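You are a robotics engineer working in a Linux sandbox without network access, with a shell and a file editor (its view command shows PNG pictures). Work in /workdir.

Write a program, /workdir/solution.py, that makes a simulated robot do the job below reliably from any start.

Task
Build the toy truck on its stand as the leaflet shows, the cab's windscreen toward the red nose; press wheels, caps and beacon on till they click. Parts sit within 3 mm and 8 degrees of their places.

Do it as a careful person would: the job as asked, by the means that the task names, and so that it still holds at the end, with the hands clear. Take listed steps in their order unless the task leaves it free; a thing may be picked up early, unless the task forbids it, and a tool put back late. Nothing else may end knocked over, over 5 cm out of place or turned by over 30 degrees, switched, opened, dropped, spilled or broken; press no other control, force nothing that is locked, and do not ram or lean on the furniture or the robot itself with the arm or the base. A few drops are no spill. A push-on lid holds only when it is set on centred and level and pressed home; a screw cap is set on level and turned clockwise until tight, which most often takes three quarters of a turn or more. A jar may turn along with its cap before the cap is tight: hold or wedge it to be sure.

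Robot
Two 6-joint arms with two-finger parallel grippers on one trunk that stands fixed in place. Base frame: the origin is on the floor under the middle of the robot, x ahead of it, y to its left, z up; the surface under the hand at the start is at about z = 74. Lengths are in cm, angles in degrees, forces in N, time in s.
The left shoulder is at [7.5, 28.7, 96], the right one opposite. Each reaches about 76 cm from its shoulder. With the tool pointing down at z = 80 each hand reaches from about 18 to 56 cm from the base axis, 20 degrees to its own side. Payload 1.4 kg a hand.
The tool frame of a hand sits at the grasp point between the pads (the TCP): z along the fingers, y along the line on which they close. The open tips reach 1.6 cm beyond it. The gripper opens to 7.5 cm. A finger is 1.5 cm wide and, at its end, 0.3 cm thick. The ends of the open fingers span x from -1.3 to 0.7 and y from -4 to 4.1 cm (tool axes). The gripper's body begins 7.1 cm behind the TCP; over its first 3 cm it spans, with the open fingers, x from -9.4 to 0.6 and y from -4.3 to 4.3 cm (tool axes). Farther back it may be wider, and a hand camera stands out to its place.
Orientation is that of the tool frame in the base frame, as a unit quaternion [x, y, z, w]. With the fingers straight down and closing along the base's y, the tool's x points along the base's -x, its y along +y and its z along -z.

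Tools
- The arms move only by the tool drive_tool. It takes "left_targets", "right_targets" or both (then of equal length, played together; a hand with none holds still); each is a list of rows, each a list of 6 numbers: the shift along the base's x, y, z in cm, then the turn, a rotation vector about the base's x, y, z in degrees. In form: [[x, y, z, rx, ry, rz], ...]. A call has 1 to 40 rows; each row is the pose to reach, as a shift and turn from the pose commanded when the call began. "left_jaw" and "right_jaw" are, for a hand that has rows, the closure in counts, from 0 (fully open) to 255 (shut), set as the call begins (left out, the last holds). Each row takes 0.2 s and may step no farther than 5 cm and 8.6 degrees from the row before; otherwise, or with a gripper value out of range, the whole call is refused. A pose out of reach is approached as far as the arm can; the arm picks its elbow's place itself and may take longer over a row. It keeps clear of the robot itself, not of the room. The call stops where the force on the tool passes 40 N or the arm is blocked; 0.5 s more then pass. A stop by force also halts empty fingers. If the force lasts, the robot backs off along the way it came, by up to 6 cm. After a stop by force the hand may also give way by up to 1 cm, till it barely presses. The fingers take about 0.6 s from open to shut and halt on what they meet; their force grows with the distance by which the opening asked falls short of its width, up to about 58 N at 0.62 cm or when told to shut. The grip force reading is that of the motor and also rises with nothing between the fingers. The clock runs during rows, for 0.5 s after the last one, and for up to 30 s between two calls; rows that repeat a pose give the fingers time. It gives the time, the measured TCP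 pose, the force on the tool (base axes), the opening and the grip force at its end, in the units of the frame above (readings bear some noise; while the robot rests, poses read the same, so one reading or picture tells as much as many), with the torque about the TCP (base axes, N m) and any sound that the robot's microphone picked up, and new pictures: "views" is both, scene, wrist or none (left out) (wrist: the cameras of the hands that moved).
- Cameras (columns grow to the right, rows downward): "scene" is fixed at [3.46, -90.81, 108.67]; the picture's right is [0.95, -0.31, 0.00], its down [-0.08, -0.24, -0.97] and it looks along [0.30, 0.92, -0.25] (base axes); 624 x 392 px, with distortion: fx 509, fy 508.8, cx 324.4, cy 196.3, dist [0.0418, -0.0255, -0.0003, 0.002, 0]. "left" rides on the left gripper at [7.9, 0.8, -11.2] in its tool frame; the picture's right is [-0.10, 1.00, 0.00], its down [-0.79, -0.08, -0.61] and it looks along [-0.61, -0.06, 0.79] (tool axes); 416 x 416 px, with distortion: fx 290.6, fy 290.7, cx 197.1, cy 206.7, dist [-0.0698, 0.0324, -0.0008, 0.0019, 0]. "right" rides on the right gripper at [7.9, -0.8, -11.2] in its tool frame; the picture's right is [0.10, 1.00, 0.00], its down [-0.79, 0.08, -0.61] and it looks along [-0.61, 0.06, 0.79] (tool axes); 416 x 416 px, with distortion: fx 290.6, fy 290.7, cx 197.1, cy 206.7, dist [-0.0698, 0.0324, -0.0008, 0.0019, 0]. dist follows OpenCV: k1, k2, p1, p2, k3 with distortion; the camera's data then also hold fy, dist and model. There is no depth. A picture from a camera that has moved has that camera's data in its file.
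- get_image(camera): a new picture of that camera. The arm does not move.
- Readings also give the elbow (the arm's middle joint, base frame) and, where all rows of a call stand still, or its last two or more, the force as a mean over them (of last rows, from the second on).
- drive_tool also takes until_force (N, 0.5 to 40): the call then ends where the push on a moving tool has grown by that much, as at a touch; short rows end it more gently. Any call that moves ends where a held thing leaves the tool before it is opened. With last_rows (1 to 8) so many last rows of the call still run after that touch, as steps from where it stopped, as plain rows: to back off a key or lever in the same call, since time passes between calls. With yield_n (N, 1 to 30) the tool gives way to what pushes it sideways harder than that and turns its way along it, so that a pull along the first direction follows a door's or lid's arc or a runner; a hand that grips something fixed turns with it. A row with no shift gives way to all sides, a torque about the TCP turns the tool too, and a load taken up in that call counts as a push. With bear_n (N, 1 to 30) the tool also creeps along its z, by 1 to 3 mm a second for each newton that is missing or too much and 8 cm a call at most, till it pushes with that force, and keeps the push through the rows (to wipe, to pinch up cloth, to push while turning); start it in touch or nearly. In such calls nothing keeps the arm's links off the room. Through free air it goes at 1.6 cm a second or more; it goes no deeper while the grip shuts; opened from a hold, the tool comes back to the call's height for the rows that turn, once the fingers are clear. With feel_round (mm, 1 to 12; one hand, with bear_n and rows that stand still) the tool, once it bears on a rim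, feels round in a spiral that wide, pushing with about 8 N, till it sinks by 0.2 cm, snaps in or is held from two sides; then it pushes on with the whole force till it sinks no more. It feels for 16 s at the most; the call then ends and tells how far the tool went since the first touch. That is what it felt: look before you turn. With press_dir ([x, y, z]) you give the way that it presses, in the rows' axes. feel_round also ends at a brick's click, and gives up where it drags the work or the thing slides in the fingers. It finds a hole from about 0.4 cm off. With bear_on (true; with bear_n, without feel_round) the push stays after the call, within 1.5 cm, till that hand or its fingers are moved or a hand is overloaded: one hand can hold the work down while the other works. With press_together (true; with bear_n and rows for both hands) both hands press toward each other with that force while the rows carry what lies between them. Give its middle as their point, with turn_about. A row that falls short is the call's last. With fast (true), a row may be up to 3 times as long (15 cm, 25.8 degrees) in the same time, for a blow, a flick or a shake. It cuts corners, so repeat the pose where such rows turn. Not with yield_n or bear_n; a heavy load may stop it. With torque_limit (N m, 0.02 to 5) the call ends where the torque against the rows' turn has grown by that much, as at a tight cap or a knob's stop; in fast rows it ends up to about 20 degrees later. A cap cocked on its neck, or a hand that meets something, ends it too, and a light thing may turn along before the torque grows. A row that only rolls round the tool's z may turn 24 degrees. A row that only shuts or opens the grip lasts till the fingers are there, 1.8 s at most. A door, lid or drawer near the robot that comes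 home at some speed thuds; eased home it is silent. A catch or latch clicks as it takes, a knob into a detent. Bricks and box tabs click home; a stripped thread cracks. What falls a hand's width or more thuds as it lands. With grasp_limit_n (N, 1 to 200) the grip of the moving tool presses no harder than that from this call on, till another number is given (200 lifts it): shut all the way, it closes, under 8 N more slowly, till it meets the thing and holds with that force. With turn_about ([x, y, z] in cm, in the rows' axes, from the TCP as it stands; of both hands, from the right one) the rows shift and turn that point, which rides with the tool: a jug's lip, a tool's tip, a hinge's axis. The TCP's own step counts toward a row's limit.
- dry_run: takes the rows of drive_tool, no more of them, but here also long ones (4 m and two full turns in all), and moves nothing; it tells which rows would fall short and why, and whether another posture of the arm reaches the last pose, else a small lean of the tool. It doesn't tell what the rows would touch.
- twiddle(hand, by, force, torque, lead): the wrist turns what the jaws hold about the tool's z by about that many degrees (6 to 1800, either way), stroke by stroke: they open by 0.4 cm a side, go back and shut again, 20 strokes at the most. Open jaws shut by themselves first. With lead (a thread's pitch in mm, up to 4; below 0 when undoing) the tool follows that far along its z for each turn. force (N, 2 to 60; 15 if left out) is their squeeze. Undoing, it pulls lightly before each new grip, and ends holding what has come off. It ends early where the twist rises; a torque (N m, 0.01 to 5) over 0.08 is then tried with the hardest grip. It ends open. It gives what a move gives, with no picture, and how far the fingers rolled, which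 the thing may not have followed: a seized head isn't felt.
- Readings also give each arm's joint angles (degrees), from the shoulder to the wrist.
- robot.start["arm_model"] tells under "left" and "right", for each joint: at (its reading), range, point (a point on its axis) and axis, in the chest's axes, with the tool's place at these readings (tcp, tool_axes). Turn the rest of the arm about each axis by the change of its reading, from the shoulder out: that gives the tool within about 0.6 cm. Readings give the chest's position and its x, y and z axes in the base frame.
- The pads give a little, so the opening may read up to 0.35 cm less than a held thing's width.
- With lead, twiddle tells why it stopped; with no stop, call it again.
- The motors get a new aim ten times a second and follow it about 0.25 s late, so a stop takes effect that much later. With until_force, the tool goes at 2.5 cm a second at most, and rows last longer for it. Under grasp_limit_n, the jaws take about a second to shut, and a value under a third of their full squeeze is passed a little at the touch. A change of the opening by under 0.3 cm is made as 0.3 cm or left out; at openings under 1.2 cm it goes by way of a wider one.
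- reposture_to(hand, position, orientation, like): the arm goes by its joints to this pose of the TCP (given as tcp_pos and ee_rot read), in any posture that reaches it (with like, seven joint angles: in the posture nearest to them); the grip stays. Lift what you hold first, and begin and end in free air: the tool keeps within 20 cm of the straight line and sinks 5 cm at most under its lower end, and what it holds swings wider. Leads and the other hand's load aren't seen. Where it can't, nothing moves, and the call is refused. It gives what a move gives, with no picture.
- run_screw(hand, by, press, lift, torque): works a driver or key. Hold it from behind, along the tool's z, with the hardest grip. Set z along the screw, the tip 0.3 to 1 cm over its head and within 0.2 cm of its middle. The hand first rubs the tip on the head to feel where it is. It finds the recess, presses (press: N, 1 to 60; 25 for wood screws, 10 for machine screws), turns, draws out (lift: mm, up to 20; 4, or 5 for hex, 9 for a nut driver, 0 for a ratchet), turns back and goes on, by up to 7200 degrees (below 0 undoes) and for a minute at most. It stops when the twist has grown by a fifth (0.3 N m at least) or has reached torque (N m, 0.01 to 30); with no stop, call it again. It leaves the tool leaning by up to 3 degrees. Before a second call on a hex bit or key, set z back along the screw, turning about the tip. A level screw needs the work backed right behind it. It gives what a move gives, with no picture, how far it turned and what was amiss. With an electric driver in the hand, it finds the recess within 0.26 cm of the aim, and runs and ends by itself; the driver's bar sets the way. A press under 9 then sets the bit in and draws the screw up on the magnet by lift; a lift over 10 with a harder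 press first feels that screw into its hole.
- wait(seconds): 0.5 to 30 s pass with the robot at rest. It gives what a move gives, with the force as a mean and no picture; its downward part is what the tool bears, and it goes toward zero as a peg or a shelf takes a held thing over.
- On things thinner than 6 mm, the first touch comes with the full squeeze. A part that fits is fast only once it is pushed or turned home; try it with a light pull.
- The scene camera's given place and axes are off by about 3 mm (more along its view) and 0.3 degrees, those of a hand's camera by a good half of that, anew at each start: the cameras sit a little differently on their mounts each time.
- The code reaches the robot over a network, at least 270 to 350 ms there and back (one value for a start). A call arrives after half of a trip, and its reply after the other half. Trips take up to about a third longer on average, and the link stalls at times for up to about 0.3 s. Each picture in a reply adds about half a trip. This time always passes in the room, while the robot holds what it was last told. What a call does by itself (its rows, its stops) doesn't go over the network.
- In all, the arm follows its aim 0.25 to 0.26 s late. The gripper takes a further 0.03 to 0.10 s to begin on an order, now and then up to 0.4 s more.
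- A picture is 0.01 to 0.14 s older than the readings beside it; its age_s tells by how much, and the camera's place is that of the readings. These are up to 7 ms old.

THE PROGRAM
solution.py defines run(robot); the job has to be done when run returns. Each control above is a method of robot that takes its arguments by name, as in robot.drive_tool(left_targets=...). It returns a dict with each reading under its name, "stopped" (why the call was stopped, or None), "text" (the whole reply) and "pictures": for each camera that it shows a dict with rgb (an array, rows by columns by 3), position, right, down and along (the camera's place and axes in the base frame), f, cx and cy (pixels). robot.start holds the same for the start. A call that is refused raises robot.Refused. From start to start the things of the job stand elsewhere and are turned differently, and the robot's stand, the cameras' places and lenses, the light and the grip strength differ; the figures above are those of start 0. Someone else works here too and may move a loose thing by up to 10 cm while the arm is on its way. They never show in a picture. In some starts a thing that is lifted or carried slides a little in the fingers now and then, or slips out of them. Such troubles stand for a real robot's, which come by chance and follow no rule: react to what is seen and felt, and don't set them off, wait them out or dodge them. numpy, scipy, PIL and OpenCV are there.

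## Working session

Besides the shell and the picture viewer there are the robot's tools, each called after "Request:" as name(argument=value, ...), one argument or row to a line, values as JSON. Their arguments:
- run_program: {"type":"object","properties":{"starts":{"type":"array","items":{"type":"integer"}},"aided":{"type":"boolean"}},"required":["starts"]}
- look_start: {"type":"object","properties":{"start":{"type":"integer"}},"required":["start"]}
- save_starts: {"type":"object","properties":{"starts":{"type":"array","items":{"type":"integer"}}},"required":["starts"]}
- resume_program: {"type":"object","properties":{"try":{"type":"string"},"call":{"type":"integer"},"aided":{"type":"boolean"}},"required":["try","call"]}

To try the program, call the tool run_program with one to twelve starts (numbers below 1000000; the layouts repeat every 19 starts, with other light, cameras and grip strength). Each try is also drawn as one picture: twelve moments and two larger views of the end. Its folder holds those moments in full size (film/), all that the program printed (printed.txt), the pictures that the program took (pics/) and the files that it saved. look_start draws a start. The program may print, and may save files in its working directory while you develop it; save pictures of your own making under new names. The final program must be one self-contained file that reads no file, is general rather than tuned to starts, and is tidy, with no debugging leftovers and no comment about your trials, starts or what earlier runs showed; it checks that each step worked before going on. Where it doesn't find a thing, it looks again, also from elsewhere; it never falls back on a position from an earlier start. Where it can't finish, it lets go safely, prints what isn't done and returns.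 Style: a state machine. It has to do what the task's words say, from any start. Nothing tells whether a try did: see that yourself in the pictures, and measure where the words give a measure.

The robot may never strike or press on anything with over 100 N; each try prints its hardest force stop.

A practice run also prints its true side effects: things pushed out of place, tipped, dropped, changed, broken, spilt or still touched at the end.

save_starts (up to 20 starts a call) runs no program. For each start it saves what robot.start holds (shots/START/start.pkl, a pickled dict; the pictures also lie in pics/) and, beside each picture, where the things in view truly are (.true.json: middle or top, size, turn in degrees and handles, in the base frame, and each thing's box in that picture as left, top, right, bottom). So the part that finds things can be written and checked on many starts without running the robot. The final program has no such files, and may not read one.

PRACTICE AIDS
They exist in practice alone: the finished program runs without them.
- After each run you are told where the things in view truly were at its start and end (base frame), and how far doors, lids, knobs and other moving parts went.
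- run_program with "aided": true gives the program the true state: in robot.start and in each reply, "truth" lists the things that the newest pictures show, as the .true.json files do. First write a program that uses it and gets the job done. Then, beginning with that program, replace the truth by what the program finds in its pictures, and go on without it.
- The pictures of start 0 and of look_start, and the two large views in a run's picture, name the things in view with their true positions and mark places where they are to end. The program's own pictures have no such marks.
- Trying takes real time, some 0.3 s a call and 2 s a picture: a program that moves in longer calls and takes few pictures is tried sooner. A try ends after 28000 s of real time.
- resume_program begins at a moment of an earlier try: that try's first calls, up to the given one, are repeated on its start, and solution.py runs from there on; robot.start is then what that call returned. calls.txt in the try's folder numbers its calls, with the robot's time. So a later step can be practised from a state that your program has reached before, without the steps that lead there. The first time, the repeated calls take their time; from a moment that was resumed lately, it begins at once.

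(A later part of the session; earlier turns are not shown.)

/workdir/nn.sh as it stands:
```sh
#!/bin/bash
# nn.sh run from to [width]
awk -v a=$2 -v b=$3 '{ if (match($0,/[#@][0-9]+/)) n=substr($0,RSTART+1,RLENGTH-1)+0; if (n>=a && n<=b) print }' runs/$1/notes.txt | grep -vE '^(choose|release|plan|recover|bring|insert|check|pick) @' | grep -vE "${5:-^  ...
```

```bash
cd /workdir; export OMP_NUM_THREADS=1 OPENBLAS_NUM_THREADS=1; ./nn.sh 020_start4 622 642 200 '^$' | head -70; cat ck.py; cat show.py
```

```text
 #622 r cha:34,61/31/1 sta:57,89/28/1 dec:59,85/61/1 mot:62,92/17/0 mot:76,88/11/0 mot:62,84/33/0 mot:49,82/21/0 bat:58,79/16/2 whe:67,94/21/0 whe:44,57/18/0 cap:95,100/16/0
 #623 r cha:33,66/26/1 sta:58,89/29/2 dec:57,84/56/1 mot:72,99/19/0 mot:76,93/11/0 mot:66,85/33/0 mot:51,85/18/0 bat:57,85/15/2 whe:70,91/20/0 whe:45,58/19/0 cap:44,71/17/0
 #624 r cha:28,64/23/0 sta:57,87/28/2 dec:59,87/59/1 mot:68,93/18/0 mot:72,89/10/0 mot:65,82/33/0 mot:56,85/21/0 bat:60,86/16/1 whe:69,93/20/0 whe:45,59/19/0 cap:51,78/17/0
 I mouth battery #624 off [0.02 -0.04 0.82] ang [-0.3 -0.1 0.1] F [-1. 1. -0.] w 2.49 
 #625 r cha:31,65/23/0 sta:57,90/28/1 dec:57,86/57/2 mot:66,93/17/0 mot:82,91/11/0 mot:66,87/31/0 mot:54,83/19/0 bat:61,83/13/0 whe:74,92/21/0 whe:45,62/18/0 cap:37,74/11/0
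 I adv #625 off [0.03 -0.05 0.03] ang [0.1 -0.2 -0.1] F [0. -0. 2.] w 2.49 
 I in #625 off [0.03 -0.05 0.03] ang [0.1 -0.2 -0.1] F [0. -0. 2.] w 2.49 
 #627 r cha:32,61/28/0 sta:60,89/29/1 dec:55,84/58/0 mot:54,88/15/1 mot:82,90/11/0 mot:66,84/35/0 mot:53,80/20/0 bat:68,89/26/1 whe:62,90/19/0 whe:48,60/20/0 cap:36,60/23/1! cap:40,73/12/0
 I verdict #627 battery True 0.8780646
 I sits battery #627 off [0.03 -0.05 -0.01] ang [-0. -1.6 0.1] F [-2. 3. 0.] w 3.19 
study @627 cab right
 #628 r cha:41,78/20/0 sta:73,85/23/0 dec:64,91/33/0 mot:72,73/19/2 whe:71,90/23/0 cap:34,61/23/0 cap:10,65/3/0! cab:74,96/82/3
 move cab right w 4.0 cost 0.0 z [0.01 -0.01 -1.] [-0.01 -0. -1.] from [50.1 -24.6 76.9] to [43.1 -13.2 81.6] seat
 #629 r cha:47,79/44/0 sta:63,94/25/2 dec:54,78/42/0 cab:61,79/93/3 mot:19,33/1/1! spa:77,84/20/0 spa:66,84/20/0 cap:1,10/0/0! cap:40,65/28/0
 #630 r cha:46,71/27/1 sta:61,90/25/2 dec:85,91/15/0 cab:56,79/84/6 spa:97,100/15/0 spa:64,84/20/0 cap:36,68/11/1
 I jaws #632 3.94 7.3 
 #633 r cha:56,82/24/0 sta:39,70/16/2 dec:92,94/12/0 cab:60,75/71/8 spa:93,100/18/0 spa:55,84/11/0
 #634 r cha:44,74/43/0 sta:55,90/23/2 dec:79,86/28/0 cab:59,74/71/7 spa:74,98/26/0 spa:70,86/21/0 cap:34,49/11/0! cap:29,53/16/0!
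 #635 r cha:65,86/38/1 sta:53,84/41/1 dec:55,72/87/1 cab:21,26/24/10! mot:49,85/18/0 mot:83,87/22/0 mot:36,71/10/0 bat:51,71/14/1 whe:54,86/30/2 whe:74,87/31/3 whe:40,83/12/0 cap:49,70/19/0 cap:14,59/
 relocate #635 cab cha:65,86/38/1 sta:53,84/41/1 dec:55,72/87/1 cab:65,79/76/4 mot:49,85/18/0 mot:83,87/22/0 mot:36,71/10/0 bat:51,71/14/1 whe:54,86/30/2 whe:74,87/31/3 whe:40,83/12/0 cap:49,70/19/0 c
 #636 r cha:61,79/33/0 sta:51,88/35/1 dec:60,83/84/2 cab:47,74/54/3 mot:34,78/10/0 mot:87,96/22/0 mot:25,78/5/1! bat:47,57/13/1 whe:56,88/30/0 whe:80,90/25/1 whe:44,82/12/0 spa:13,92/1/0! cap:47,65/15
 #637 r cha:62,78/33/0 sta:50,88/35/1 dec:59,83/83/0 cab:50,75/58/3 mot:39,81/13/0 mot:87,94/22/0 mot:28,81/6/1 bat:46,58/13/1 whe:55,87/30/0 whe:72,88/22/1 whe:40,86/12/0 spa:13,85/1/0! cap:47,67/14/
 #638 r cha:62,81/32/0 sta:46,87/31/1 dec:60,82/84/0 cab:59,75/67/4 mot:38,78/12/0 mot:85,91/22/0 mot:29,81/6/1 bat:47,60/13/1 whe:55,87/31/0 whe:70,84/21/1 whe:40,85/12/0 spa:13,90/1/0! cap:47,69/15/
 I mouth cab #638 off [-0. -0.02 0.71] ang [0.2 -0.1 -0.2] F [0. 1. 1.] w 3.94 
 #639 r cha:63,79/33/0 sta:49,87/31/2 dec:60,84/80/1 cab:51,71/47/3 mot:38,81/12/0 mot:86,96/22/0 mot:25,75/5/1! bat:45,57/13/1 whe:53,86/29/0 whe:73,89/20/1 whe:45,84/13/0 spa:14,93/1/0! cap:46,67/13
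 I adv #639 off [-0.03 -0.04 0.07] ang [0. -0.1 -0.2] F [0. 1. 2.] w 3.94 
 I in #639 off [-0.03 -0.04 0.07] ang [0. -0.1 -0.2] F [0. 1. 2.] w 3.94 
 #641 r cha:61,82/35/0 sta:50,88/39/1 dec:58,76/90/0 cab:52,70/66/2 mot:44,84/15/0 mot:81,91/22/0 mot:38,84/11/1 bat:52,84/15/1 whe:53,83/29/0 whe:89,95/10/0 whe:75,87/31/1 whe:39,87/12/0 spa:13,92/1/
 I verdict #641 cab True 0.753161
 I sits cab #641 off [0.01 -0.03 -0.03] ang [1. -0.5 -0.2] F [-1. 0. -2.] w 4.54 
study @641 beacon right
 #642 r bea:70,85/69/0
 move beacon right w 1.6 cost 0.8 z [0.02 0. -1.] [0.01 -0.01 -1.] from [44.8 -32. 75.9] to [43. -13.1 84.3] seat
from replay import *
import re
exec(open('/workdir/rec.py').read())
def note(*a): print(*a)
ROBOT[0]=type('R',(),{'n':0})()
def ck(run,n): return restore('/workdir/runs/'+run,n,None)
_LOGS={}
def getview(run,n,hand=None):
    d='runs/'+run
    if d not in _LOGS: _LOGS[d]=records(d+'/log.pkl'),records(d+'/seen.pkl'),int(open(d+'/first.txt').read()) if os.path.exists(d+'/first.txt') else 0
    log,seen,first=_LOGS[d]
    while not log[n-first][2]['pictures']: n+=1
    pics=log[n-first][2]['pictures']; h=hand or list(pics)[0]; p=dict(pics[h]); p['rgb']=cv2.imdecode(p['rgb'],1)
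    s=[s for s in seen if s[0]==n and s[1]==h][-1]; L=Lens(p); L.casts=list(s[3]); v=View(L,p,s[2]); v.hand=h; v.n=n
    v.tool=s[4]; v.opening=s[5]; v.things=[(KINDS[k],f) for k,f,_ in s[6]]; v.reading=log[n-first][2]
    return v
def held(v,kind): return min((t for t in v.things if t[0] is kind),key=lambda t:np.linalg.norm(t[1][:3,3]-v.tool[:3,3]))
def blk(v,t): return [(k.shape,f) for k,f in v.things if f is not t[1]]+[(finger_shape(round(v.opening,1)),v.tool)]
# usage: show.py run cols scale crop n1 n2 ... [run2 n..]   (n = call number; suffix l/r picks the hand; prefix + draws the estimate)
from replay import *
a=sys.argv; cols=int(a[2]); scale=float(a[3]); crop=None if a[4]=='-' else [int(x) for x in a[4].split(',')]
KINDS={k.name:k for k in [CHASSIS,STAND,MAT,LEAFLET]+LOOSE_KINDS}
ims=[]
for x in [a[1]]+a[5:]:
    if 'start' in x:
        d='runs/'+x; log=records(d+'/log.pkl'); seen=records(d+'/seen.pkl') if os.path.exists(d+'/seen.pkl') else []
        first=int(open(d+'/first.txt').read()) if os.path.exists(d+'/first.txt') else 0; continue
    over=x[0]=='+'; x=x.lstrip('+'); h={'l':'left','r':'right'}.get(x[-1]); n=int(x.rstrip('lr'))
    while not log[n-first][2]['pictures']: n+=1
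    pics=log[n-first][2]['pictures']; h=h or list(pics)[0]; p=dict(pics[h]); p['rgb']=cv2.imdecode(p['rgb'],1)
    s=[s for s in seen if s[0]==n and s[1]==h]; L=Lens(p)
    if s: L.casts=list(s[-1][3])
    v=View(L,p,s[-1][2] if s else np.eye(4))
    items=[(KINDS[k].shape,f) for k,f,_ in s[-1][6] if k not in('mat','leaflet')] if over and s else []
    ims.append(draw(v,items,scale,crop,others=[(finger_shape(round(s[-1][5],1)),s[-1][4])] if items else (),text='%s #%d %s'%(d[-7:],n,h)))
sheet(ims,'v/a.png',cols,1)
```

```bash
cd /workdir; export OMP_NUM_THREADS=1 OPENBLAS_NUM_THREADS=1; grep -n "cab:" runs/020_start4/notes.txt | sed -E 's/^([0-9]+): +(#[0-9]+ [lr]).*(cab:[^ ]*).*/\2 \3/' | tr '\n' ';' | cut -c1-900; python3 show.py 020_start4 3 1 - +628 +629 +630 +635 +641 628
```

```text
#11 r cab:93,97/15/1;#12 r cab:35,74/16/0;#15 l cab:58,83/117/1;#16 l cab:58,89/117/1;#17 l cab:64,89/127/1;#18 l cab:54,84/53/2;#20 l cab:78,99/10/0;#63 l cab:67,100/5/0!;#74 l cab:90,100/22/1;#134 r cab:73,92/27/2;#135 r cab:58,79/66/2;#172 r cab:64,84/92/2;#173 r cab:55,85/62/2;#174 r cab:58,82/64/2;#175 r cab:49,75/53/2;#176 r cab:52,81/59/2;#178 r cab:60,78/92/2;#206 l cab:70,92/20/2;#213 l cab:62,83/11/1;#221 l cab:24,85/3/0!;#298 r cab:43,61/36/1;#299 r cab:60,82/19/1;#300 r cab:61,80/23/0;#301 r cab:59,74/26/0;#303 r cab:65,74/27/0;#304 r cab:67,80/27/0;#305 r cab:63,76/37/0;#306 r cab:63,81/36/0;#308 r cab:51,94/54/0;#322 r cab:47,89/93/1;#323 r cab:48,87/90/0;#324 r cab:50,89/92/0;#325 r cab:54,86/99/1;#326 r cab:46,88/88/1;#327 r cab:52,87/95/0;#328 r cab:60,84/103/1;#329 r cab:54,86/95/0;#331 r cab:46,88/91/0;#339 r cab:49,87/90/0;#340 r cab:56,89/85/0;#341 r cab:65,82/79/0;#
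```

View /workdir/v/a.png

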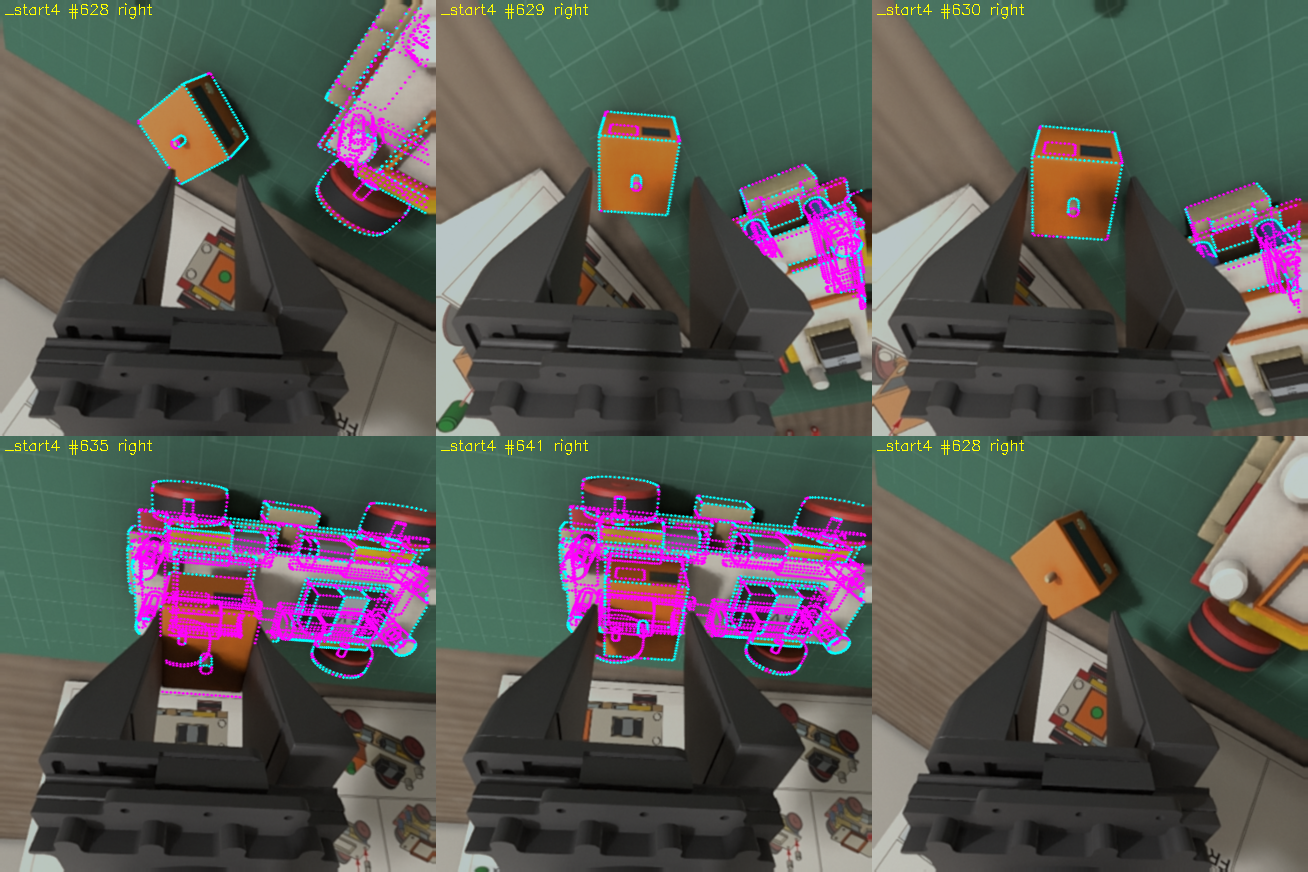

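```bash
cd /workdir; export OMP_NUM_THREADS=1 OPENBLAS_NUM_THREADS=1; python3 tab.py cap,deck,spacer 020_start0; python3 show.py 020_start0 3 1 - 530 545 548 +548 584 640
```

```text
020_0 @300 spa r 1.3 z0.0,0.0 to45,-12 pecks 1 -0.08,0.05>-0.07,0.06|3.06 sits0.01/1.5
020_0 @317 spa r 1.3 z0.0,0.0 to41,-12 pecks 1 -0.01,0.10>-0.01,0.08|3.01 sits-0.01/0.9
020_0 @336 spa r 1.3 z0.1,-0.0 to42,5 pecks 1 0.05,0.03>0.04,-0.02|2.90 sits0.02/0.9
020_0 @364 spa r 1.3 z0.6,-0.3 to45,4 pecks 1 0.04,0.02>0.07,0.01|3.06 sits-0.00/1.3
020_0 @378 dec r 5.6 z0.0,0.0 to43,-4 pecks 1 -0.02,0.13>0.01,0.03|0.65 sits-0.01/
020_0 @397 cap r 1.3 z0.0,-0.0 to45,-12 pecks 1 0.01,0.03>-0.04,-0.04|0.13 snap; snap; sits0.00/0.0
020_0 @412 cap r 1.3 z-0.0,-0.0 to41,-12 pecks 1 0.05,0.03>-0.08,-0.05|0.14 snap; snap; sits0.00/0.0
020_0 @429 cap r 1.3 z0.1,-0.0 to42,5 pecks 1 0.06,-0.03>-0.02,0.01|0.33 snap; snap; sits0.00/0.0; @458 study: be seen clearly
020_0 @517 cap l 1.3 z-0.3,-0.5 to45,4 pecks 1 -0.02,0.01>0.01,-0.04|0.21 snap; snap; sits0.00/0.0
```

View /workdir/v/a.png

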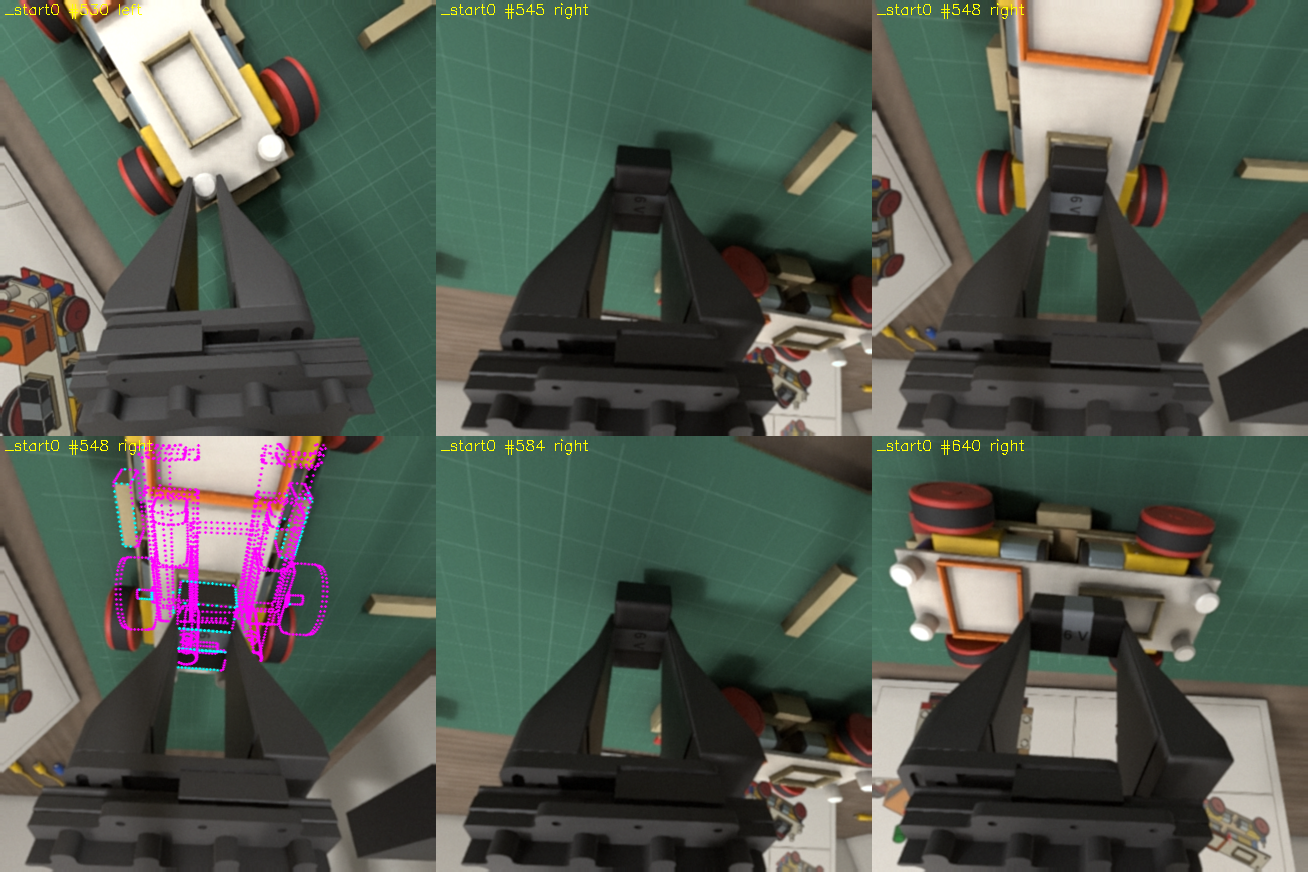

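```bash
cd /workdir; export OMP_NUM_THREADS=1 OPENBLAS_NUM_THREADS=1; ./nn.sh 020_start0 528 556 210 '^$' | head -50;  ./nn.sh 020_start0 583 600 210 '^$'; sed -n 1,200p rec.py
```

```text
 #528 l cha:29,55/28/0! sta:51,75/29/0 dec:65,87/83/0 mot:59,75/29/0 mot:58,84/21/0 mot:69,88/37/1 whe:65,92/11/0 whe:69,83/25/1 whe:65,90/25/0 cap:23,71/16/0 cap:22,62/10/0
 #529 l cha:32,57/32/1! sta:56,78/33/0 dec:64,85/84/0 mot:58,66/28/0 mot:62,88/23/0 mot:72,92/38/0 whe:62,94/11/0 whe:67,82/24/0 whe:64,87/24/0 cap:22,69/15/0 cap:18,60/8/0!
 I mouth cap #529 off [-0.02 0.01 1.26] ang 0.2 F [-1. -4. 1.] w 1.16 
 #530 l cha:29,61/31/0 sta:54,75/30/0 dec:61,86/77/0 mot:62,78/30/0 mot:57,84/19/0 mot:75,93/39/0 whe:66,97/10/0 whe:70,85/25/1 whe:62,85/23/0 cap:22,69/15/0 cap:24,59/11/2!
 I adv #530 off [0.01 -0.04 0.21] ang 0.3 F [-1. -1. 2.] w 1.16 
 #531 l cha:28,62/31/0 sta:51,75/28/1 dec:62,86/76/0 mot:60,77/29/0 mot:54,89/18/0 mot:75,94/39/1 whe:58,95/9/0 whe:68,85/24/0 whe:59,82/22/0 cap:22,69/15/0 cap:31,66/15/2
 I adv #531 off [-0. -0.03 0.08] ang 0.3 F [1. -0. 1.] w 1.16 
 I push #532 None [-0. -0. -18.] [-0.06 -0.08 -0.15] heard: snap
 I in #532 off [0.1 -0.05 -0.04] ang 0.6 F [-0. 0. 1.] w 1.16 heard: snap
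 #534 l cha:35,64/36/0 sta:57,79/37/0 dec:60,85/89/0 mot:58,71/28/0 mot:60,82/24/0 mot:83,97/29/0 mot:32,67/2/1! whe:61,87/15/0 whe:67,80/20/0 whe:61,84/24/0 cap:22,60/15/0! cap:8,21/5/2!
 I verdict #534 cap True 1.0
 I sits cap #534 off [0. -0. 0.] ang 0.0 F [1. 2. -1.] w 1.86 
study @534 battery left
 #536 r cha:46,79/30/1 sta:60,80/23/0 dec:43,67/48/1 mot:46,82/4/1! whe:18,57/2/1! whe:50,70/19/0 spa:51,91/7/0 spa:81,95/15/0 cap:39,79/15/0 cap:19,68/13/1 cab:83,97/57/3 bat:40,76/16/1
 #537 r cha:34,70/19/1 sta:61,95/31/0 dec:77,95/7/0 whe:34,90/4/0! whe:53,78/11/0 spa:76,95/15/0 bat:50,83/24/7
 #538 r cha:36,67/8/1 sta:73,97/17/0 dec:52,85/14/0 whe:63,79/8/1 spa:69,91/8/0 cap:14,60/6/1 bat:56,83/21/2 bea:67,92/42/1
 #539 r cha:39,61/20/1 sta:59,92/14/0 dec:48,88/10/0 whe:75,95/9/0 spa:64,94/11/1 cap:22,65/8/0 bat:57,86/27/2
 move battery right w 2.6 cost 0.4 z [0.16 0.04 -0.99] [0.02 0.17 -0.98] from [32.1 -19.3 75.9] to [43.3 -0.3 80.6] seat
 #540 r cha:22,62/5/0! sta:68,88/28/0 dec:46,90/6/0 bat:66,93/25/2 whe:47,70/6/0 spa:99,100/9/0
 #541 r sta:65,87/18/1 bat:43,93/15/1
 I jaws #543 2.48 58.1 
 #544 r bat:37,86/5/0!
 #545 r sta:68,87/16/1 bat:42,82/8/1 whe:30,45/3/1! whe:73,94/12/0
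 #546 r cha:30,59/22/0! sta:54,78/25/1 dec:57,80/59/1 mot:59,89/29/1 mot:78,90/10/1 mot:65,80/32/1 mot:67,79/14/0 bat:63,79/16/1 whe:61,84/25/0 whe:44,63/16/0
 #547 r cha:29,59/21/0! sta:46,73/22/1 dec:55,78/60/1 mot:41,77/17/0 mot:76,90/14/0 mot:66,87/31/0 mot:41,49/9/0 bat:51,68/12/1 whe:60,80/24/0 whe:49,71/15/0 whe:64,92/6/0 cap:41,68/11/0
 #548 r cha:42,61/16/7 sta:35,50/19/1! dec:6,18/5/10! mot:3,30/1/0! mot:0,0/0/0! bat:56,79/13/1 whe:3,13/1/0! whe:0,1/0/0! cap:3,7/0/2!
 #549 r cha:31,52/21/4! sta:38,52/21/1! dec:5,10/4/1! mot:0,0/0/0! mot:2,19/1/1! mot:3,24/0/0! bat:64,85/15/1 whe:2,18/0/0! whe:0,2/0/0! cap:0,7/0/0!
 #550 r cha:32,57/21/7! sta:32,47/19/1! dec:5,13/4/2! mot:1,3/0/0! mot:7,56/0/0! mot:3,23/1/1! mot:5,32/0/0! bat:63,84/15/1 whe:3,13/1/0! whe:0,2/0/0! cap:1,8/0/0!
 I mouth battery #550 off [-0.05 0.02 0.92] ang [0. 0.2 0.1] F [-0. 1. 1.] w 2.48 
 #551 r cha:35,61/23/6 sta:35,48/18/2! dec:11,28/12/10! mot:2,17/0/0! mot:11,93/1/0! mot:1,4/0/0! mot:1,7/0/0! bat:63,86/15/0 whe:4,11/1/0! whe:0,2/0/0! whe:10,11/1/0! cap:1,3/0/0!
 I adv #551 off [-0.12 0.03 0.66] ang [-0.3 0.1 1.8] F [2. -3. 10.] w 2.48 
 I adv #552 off [-0.04 -0. 0.89] ang [-0.1 0.1 0.4] F [-3. 3. -0.] w 2.48 
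 #553 r cha:34,53/24/1! sta:42,57/21/1 dec:4,23/4/0! mot:1,5/0/0! mot:60,97/9/8 mot:1,2/0/1! mot:3,27/0/0! bat:63,87/15/0 whe:4,11/1/1! whe:0,1/0/0! whe:0,1/0/0! cap:2,16/0/0!
 #554 r cha:24,37/17/0! sta:34,59/18/2! dec:3,19/3/2! mot:1,7/0/0! mot:52,78/9/0 mot:1,4/0/0! mot:2,21/0/0! bat:64,84/15/0 whe:4,16/1/0! whe:0,0/0/0! whe:1,10/0/0! cap:1,1/0/0!
 #555 r cha:25,51/17/0! sta:42,59/20/1 dec:1,13/1/1! mot:1,9/0/0! mot:68,82/12/0 mot:0,1/0/0! mot:1,18/0/0! bat:66,85/16/0 whe:3,13/1/0! whe:0,0/0/0! whe:0,1/0/0! cap:3,8/0/0!
 I mouth battery #555 off [0.02 -0.06 0.73] ang [-0. -0.3 -0.1] F [0. 0. 2.] w 2.48 
 #556 r cha:23,45/16/1! sta:44,65/20/1 dec:3,14/3/3! mot:1,6/0/0! mot:68,87/11/1 mot:0,2/0/0! mot:2,21/0/0! bat:66,84/16/0 whe:4,17/1/0! whe:0,0/0/0! whe:1,5/0/0! cap:1,3/0/0!
 I adv #556 off [0.01 -0.04 0.68] ang [0.5 -0. -0.3] F [-1. 1. 13.] w 2.48 
put_down @583 battery right
 #584 r cha:3,4/1/0! dec:3,21/0/0! bat:47,76/7/0 spa:2,28/0/0!
 I adv #585 off [16.8 -10.61 -4.01] ang [-4. -2.5 -77.8] F [0. -1. 11.] w 2.48 
 #587 r cha:3,6/1/0! sta:56,91/4/0! dec:3,28/0/0! bat:68,97/27/0 whe:8,39/1/0! spa:0,5/0/0! spa:2,16/0/0! cap:6,17/1/0!
study @587 battery right
 #588 r cha:2,5/0/2! dec:11,27/10/3! mot:2,20/0/0! bat:57,87/23/1 whe:3,19/0/1! spa:1,15/0/0! cap:4,30/0/0! cab:83,100/27/2
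 #589 r cha:18,26/15/5! sta:43,69/4/0! dec:4,24/1/0! mot:3,17/0/0! whe:1,3/0/0! whe:2,4/0/0! spa:0,5/0/0! spa:3,27/0/0! cap:20,53/3/1! bat:48,82/22/6
 #590 r cha:0,2/0/0! dec:2,15/0/0! whe:1,6/0/1! spa:0,4/0/0! cap:8,15/5/3! cap:0,0/0/0! cab:91,100/9/0 bat:54,79/21/2 bea:70,92/45/1
 #591 r cha:0,4/0/0! dec:4,35/0/0! whe:6,17/1/3! spa:1,8/0/0! spa:2,18/0/0! cap:10,27/5/1! bat:57,86/27/2
 move battery right w 4.6 cost 0.9 z [0.01 -0.08 -1.] [0.15 -0. -0.99] from [31.7 -19.4 75.9] to [42.3 -2.6 80.5] seat
 #592 r cha:0,1/0/0! dec:0,1/0/0! bat:52,78/20/1 whe:9,12/3/0! spa:0,0/0/0! cap:0,0/0/0!
 #593 r cha:0,0/0/0! dec:0,1/0/0! bat:31,80/8/2 whe:0,0/0/0! spa:0,0/0/0!
 I jaws #595 4.48 57.9 
 #596 r cha:0,1/0/0! bat:27,69/6/2 whe:0,0/0/0! spa:0,0/0/0!
 #597 r cha:0,3/0/0! dec:0,0/0/0! bat:28,75/9/2 whe:9,11/2/1! spa:0,0/0/0! cap:0,0/0/0!
 #598 r cha:3,13/0/0! sta:30,46/19/1! dec:8,31/12/1! mot:2,14/0/0! mot:6,49/0/0! mot:1,8/0/0! bat:29,80/11/4 whe:4,25/1/1! whe:5,18/2/2! whe:3,4/1/0! spa:2,16/0/0! cap:0,0/0/0! cap:10,16/6/0! cap:6,16/4/0!
 #599 r cha:5,13/1/5! sta:35,53/19/1! dec:9,39/12/0! mot:1,12/0/0! bat:29,77/9/2 whe:3,17/0/0! whe:1,9/0/0! whe:5,18/2/1! whe:4,8/1/0! spa:2,13/0/0! cap:0,0/0/0! cap:10,17/6/0! cap:5,14/2/0!
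 #600 r cha:5,11/1/5! sta:40,51/23/1! dec:10,35/13/1! mot:5,44/1/1! mot:2,11/0/1! bat:32,72/10/2 whe:2,16/0/0! whe:1,8/0/0! whe:4,16/1/1! whe:5,11/1/0! spa:2,11/0/0! cap:7,14/5/0! cap:9,17/5/1!
import pickle, time, traceback, os, sys, types, re
np.set_printoptions(precision=2,suppress=True,linewidth=220)
cv2.setNumThreads(1)
START=int(re.findall(r'start(\d+)',os.getcwd())[0]) if 'start' in os.getcwd() else -1
class Rec:
    def __init__(s,robot):
        s.robot=robot; s.start=robot.start; s.Refused=robot.Refused; s.log=[]; s.t0=time.time(); s.inside=0; s.n=0; s.keep('start',{},robot.start)
    def keep(s,n,kw,r):
        r=dict(r); r['pictures']={k:dict(p,rgb=cv2.imencode('.png',p['rgb'],[cv2.IMWRITE_PNG_COMPRESSION,1])[1]) for k,p in r.get('pictures',{}).items() if k!='scene'}
        s.last=r
        with open('log.pkl','ab') as f: pickle.dump((n,kw,r),f)
    def __getattr__(s,name):
        if name.startswith('__'): raise AttributeError(name)
        def call(**kw):
            if s.n>=s.limit or os.path.exists('/workdir/STOP'): raise RuntimeError('dev limit')
            t=time.time(); r=getattr(s.robot,name)(**kw); s.inside+=time.time()-t; s.n+=1; s.keep(name,kw,r)
            note('  #%d %s stop=%s'%(s.n,name,r.get('stopped'))) if r.get('stopped') else None
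            return r
        return call
KINDS={k.name:k for k in [CHASSIS,STAND,MAT,LEAFLET]+LOOSE_KINDS}
class Pk(pickle.Pickler):
    def persistent_id(s,o):
        if isinstance(o,Kind): return ('kind',o.name)
        if isinstance(o,Shape):
            for k in KINDS.values():
                if k.shape is o: return ('shape',k.name)
        if isinstance(o,Rec): return ('robot',0)
        if isinstance(o,(View,Patch,Edges)): return ('none',0)
        if isinstance(o,type) and globals().get(o.__name__) is o and o.__module__==Job.__module__: return ('class',o.__name__)
        if isinstance(o,dict) and 'pictures' in o: return ('dict',{k:v for k,v in o.items() if k!='pictures'})
class Up(pickle.Unpickler):
    def persistent_load(s,p):
        return {'kind':lambda:KINDS[p[1]],'shape':lambda:KINDS[p[1]].shape,'robot':lambda:s.robot,'none':lambda:None,'class':lambda:globals()[p[1]],'dict':lambda:p[1]}[p[0]]()
def note(*a):
    with open('notes.txt','a') as f: print(*a,file=f)
def checkpoint(job,robot,state):
    os.makedirs('ck',exist_ok=True)
    for l in job.scene.lenses.values(): l.__dict__.setdefault('x',0)
    maps={h:(l.__dict__.pop('maps'),l.__dict__.pop('inside')) for h,l in job.scene.lenses.items()}
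    with open('ck/%d.pkl'%robot.n,'wb') as f: Pk(f).dump((job,state))
    for h,l in job.scene.lenses.items(): l.maps,l.inside=maps[h]
    if not os.path.exists('ck/maps.pkl'): pickle.dump(maps,open('ck/maps.pkl','wb'))
Thing.doubted=False
def restore(folder,n,robot):
    u=Up(open('%s/ck/%d.pkl'%(folder,n),'rb')); u.robot=robot; job,state=u.load(); maps=pickle.load(open(folder+'/ck/maps.pkl','rb'))
    for h,l in job.scene.lenses.items(): l.maps,l.inside=maps[h]
    if robot: robot.n=n; open('first.txt','w').write(str(n))
    return job,state
def brief(v): return ' '.join('%s:%.0f,%.0f/%d/%.0f%s'%(str(k)[:3],100*x.quality,100*x.match,x.support,x.surprise,'' if x.taken else '!') for k,x in v.fits.items() if x.expected>8 and k.kind not in (MAT,LEAFLET))
ROBOT=[None]
_observe=Scene.observe
def _obs(self,hand,picture,*a):
    v=_observe(self,hand,picture,*a); n=ROBOT[0].n; note("  #%d %s %s%s"%(n,hand[0],"" if v.anchored else "NOGRID ",brief(v)))
    with open('seen.pkl','ab') as f: pickle.dump((n,hand,v.camera,self.lenses[hand].casts[-15:],self.frame(hand),self.openings[hand],[(t.kind.name,self.frame(t),t in v.fits and v.fits[t].taken) for t in self.things]),f)
    return v
Scene.observe=_obs
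def extra(r): return ' | '.join(l for l in r['text'].split('\n') if not re.match(r'(left|right|chest|clock|head|stops so|taken)',l) or 'out of reach' in l)[:200]
NAMES={'drive motor':'motor','bottle cap wheel':'wheel','spacer':'spacer','post cap':'cap','truck cab':'cab','battery pack':'battery','truck deck':'deck','beacon':'beacon'}
def true_err(job,t):
    tr=ROBOT[0].last.get('truth') or []; tr=tr.get('things',[]) if isinstance(tr,dict) else tr
    c=apply(job.scene.frame(t),t.shape.middle); d=[np.array(x['centre'])-c for x in tr if NAMES.get(x['name'])==t.kind.name]
    return min(d,key=np.linalg.norm) if d else None
def offs(job):
    if not job.thing or not job.seat or job.spin is None or job.thing not in job.scene.things: return ''
    seat=job.seat; F=job.scene.frame(job.thing); S=seat.pose()@job.spin; B=job.scene.frame(seat.base.thing)[:3,:3]
    tw=twist_between(S,F); r=job.hand.reading; h=job.hand.name
    ang=angle_between(F[:3,2],S[:3,2])/DEG if job.thing.kind.spun else B.T@tw[3:]/DEG
    return '#%d off %s ang %s F %s w %.2f %s'%(ROBOT[0].n,B.T@tw[:3],np.round(ang,1),(B.T@np.array(r[h+'_ft_force'])).round(0),r[h+'_grip_width'],extra(r))
STATES='survey choose search study plan pick put_down bring insert release check squeeze press recover finish'.split()
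def wrap(name):
    f=getattr(Job,name)
    def g(self):
        if name not in ('choose','plan','release'): checkpoint(self,ROBOT[0],name)
        note('%s @%d %s %s'%(name,ROBOT[0].n,self.thing,self.hand))
        if name=='release': note('  I in',offs(self))
        try: r=f(self)
        except Setback as e: note('  SETBACK @%d %s: %s'%(ROBOT[0].n,name,e)); raise
        if name=='plan' and self.move and r==self.pick:
            m=self.move; note('  move',self.thing,m.hand,'w',m.width,'cost %.1f'%m.cost,'z',(m.source@m.grasp)[:3,2],(m.target@m.grasp)[:3,2],'from',m.source[:3,3].round(1),'to',m.target[:3,3].round(1),'seat' if m.seat else 'rest')
        if name=='survey' and getattr(ROBOT[0],'survey_only',0): report(self); return None
        if name=='check': note('  I sits',self.thing,offs(self))
        return r
    g.__name__=name; setattr(Job,name,g)
def after(cls,name,fn):
    f=getattr(cls,name)
    def g(self,*a,**k):
        r=f(self,*a,**k)
        try: fn(self,r,*a)
        except Exception as e: note('  LOGERR',name,e)
        return r
    setattr(cls,name,g)
JOB=[None]
def report(job):
    checkpoint(job,ROBOT[0],'choose')
    print('count',' '.join('%s%d'%(k.name[:3],len(job.scene.of_kind(k))) for k in LOOSE_KINDS if len(job.scene.of_kind(k))!=k.count),'leaflet',bool(job.scene.leaflet))
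after(Job,'line_up',lambda s,r,o:note('  I mouth',s.thing,offs(s)))
after(Hand,'advance',lambda s,r,*a:note('  I   adv',offs(JOB[0])) if s.load and JOB[0].seat and JOB[0].spin is not None else None)
after(Hand,'push',lambda s,r,*a:note('  I push #%d'%ROBOT[0].n,r,a[2],s.tool[:3,3]-a[0][:3,3],extra(s.reading)))
after(Hand,'shut',lambda s,r,*a:note('  I jaws #%d'%ROBOT[0].n,s.opening,s.reading[s.name+'_finger_force'],extra(s.reading)))
after(Job,'verdict',lambda s,r,seat:note('  I verdict #%d'%ROBOT[0].n,seat.kind,r,s.scene.filling(s.hand.view,seat.thing,seat.pose())))
after(Scene,'relocate',lambda s,r,v,t,*d:r and note('  relocate #%d'%ROBOT[0].n,t,brief(v)))
def start_job(robot,resume=None,limit=1500,prepare=None,survey_only=0):
    r=Rec(robot); r.survey_only=survey_only; ROBOT[0]=r; r.limit=limit
    for s in STATES: wrap(s)
    try:
        if resume: job,state=restore('/workdir/runs/'+resume[0],resume[1],r); state=resume[2] if len(resume)>2 else state
        else: job,state=Job(r),'find_chassis'
        JOB[0]=job
        if prepare: prepare(job)
        job.run(getattr(job,state))
    except Exception: print(traceback.format_exc()[-400:]); note(traceback.format_exc())
    print('calls',r.n,'real %.0f cpu %.0f'%(time.time()-r.t0,time.process_time()))
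```

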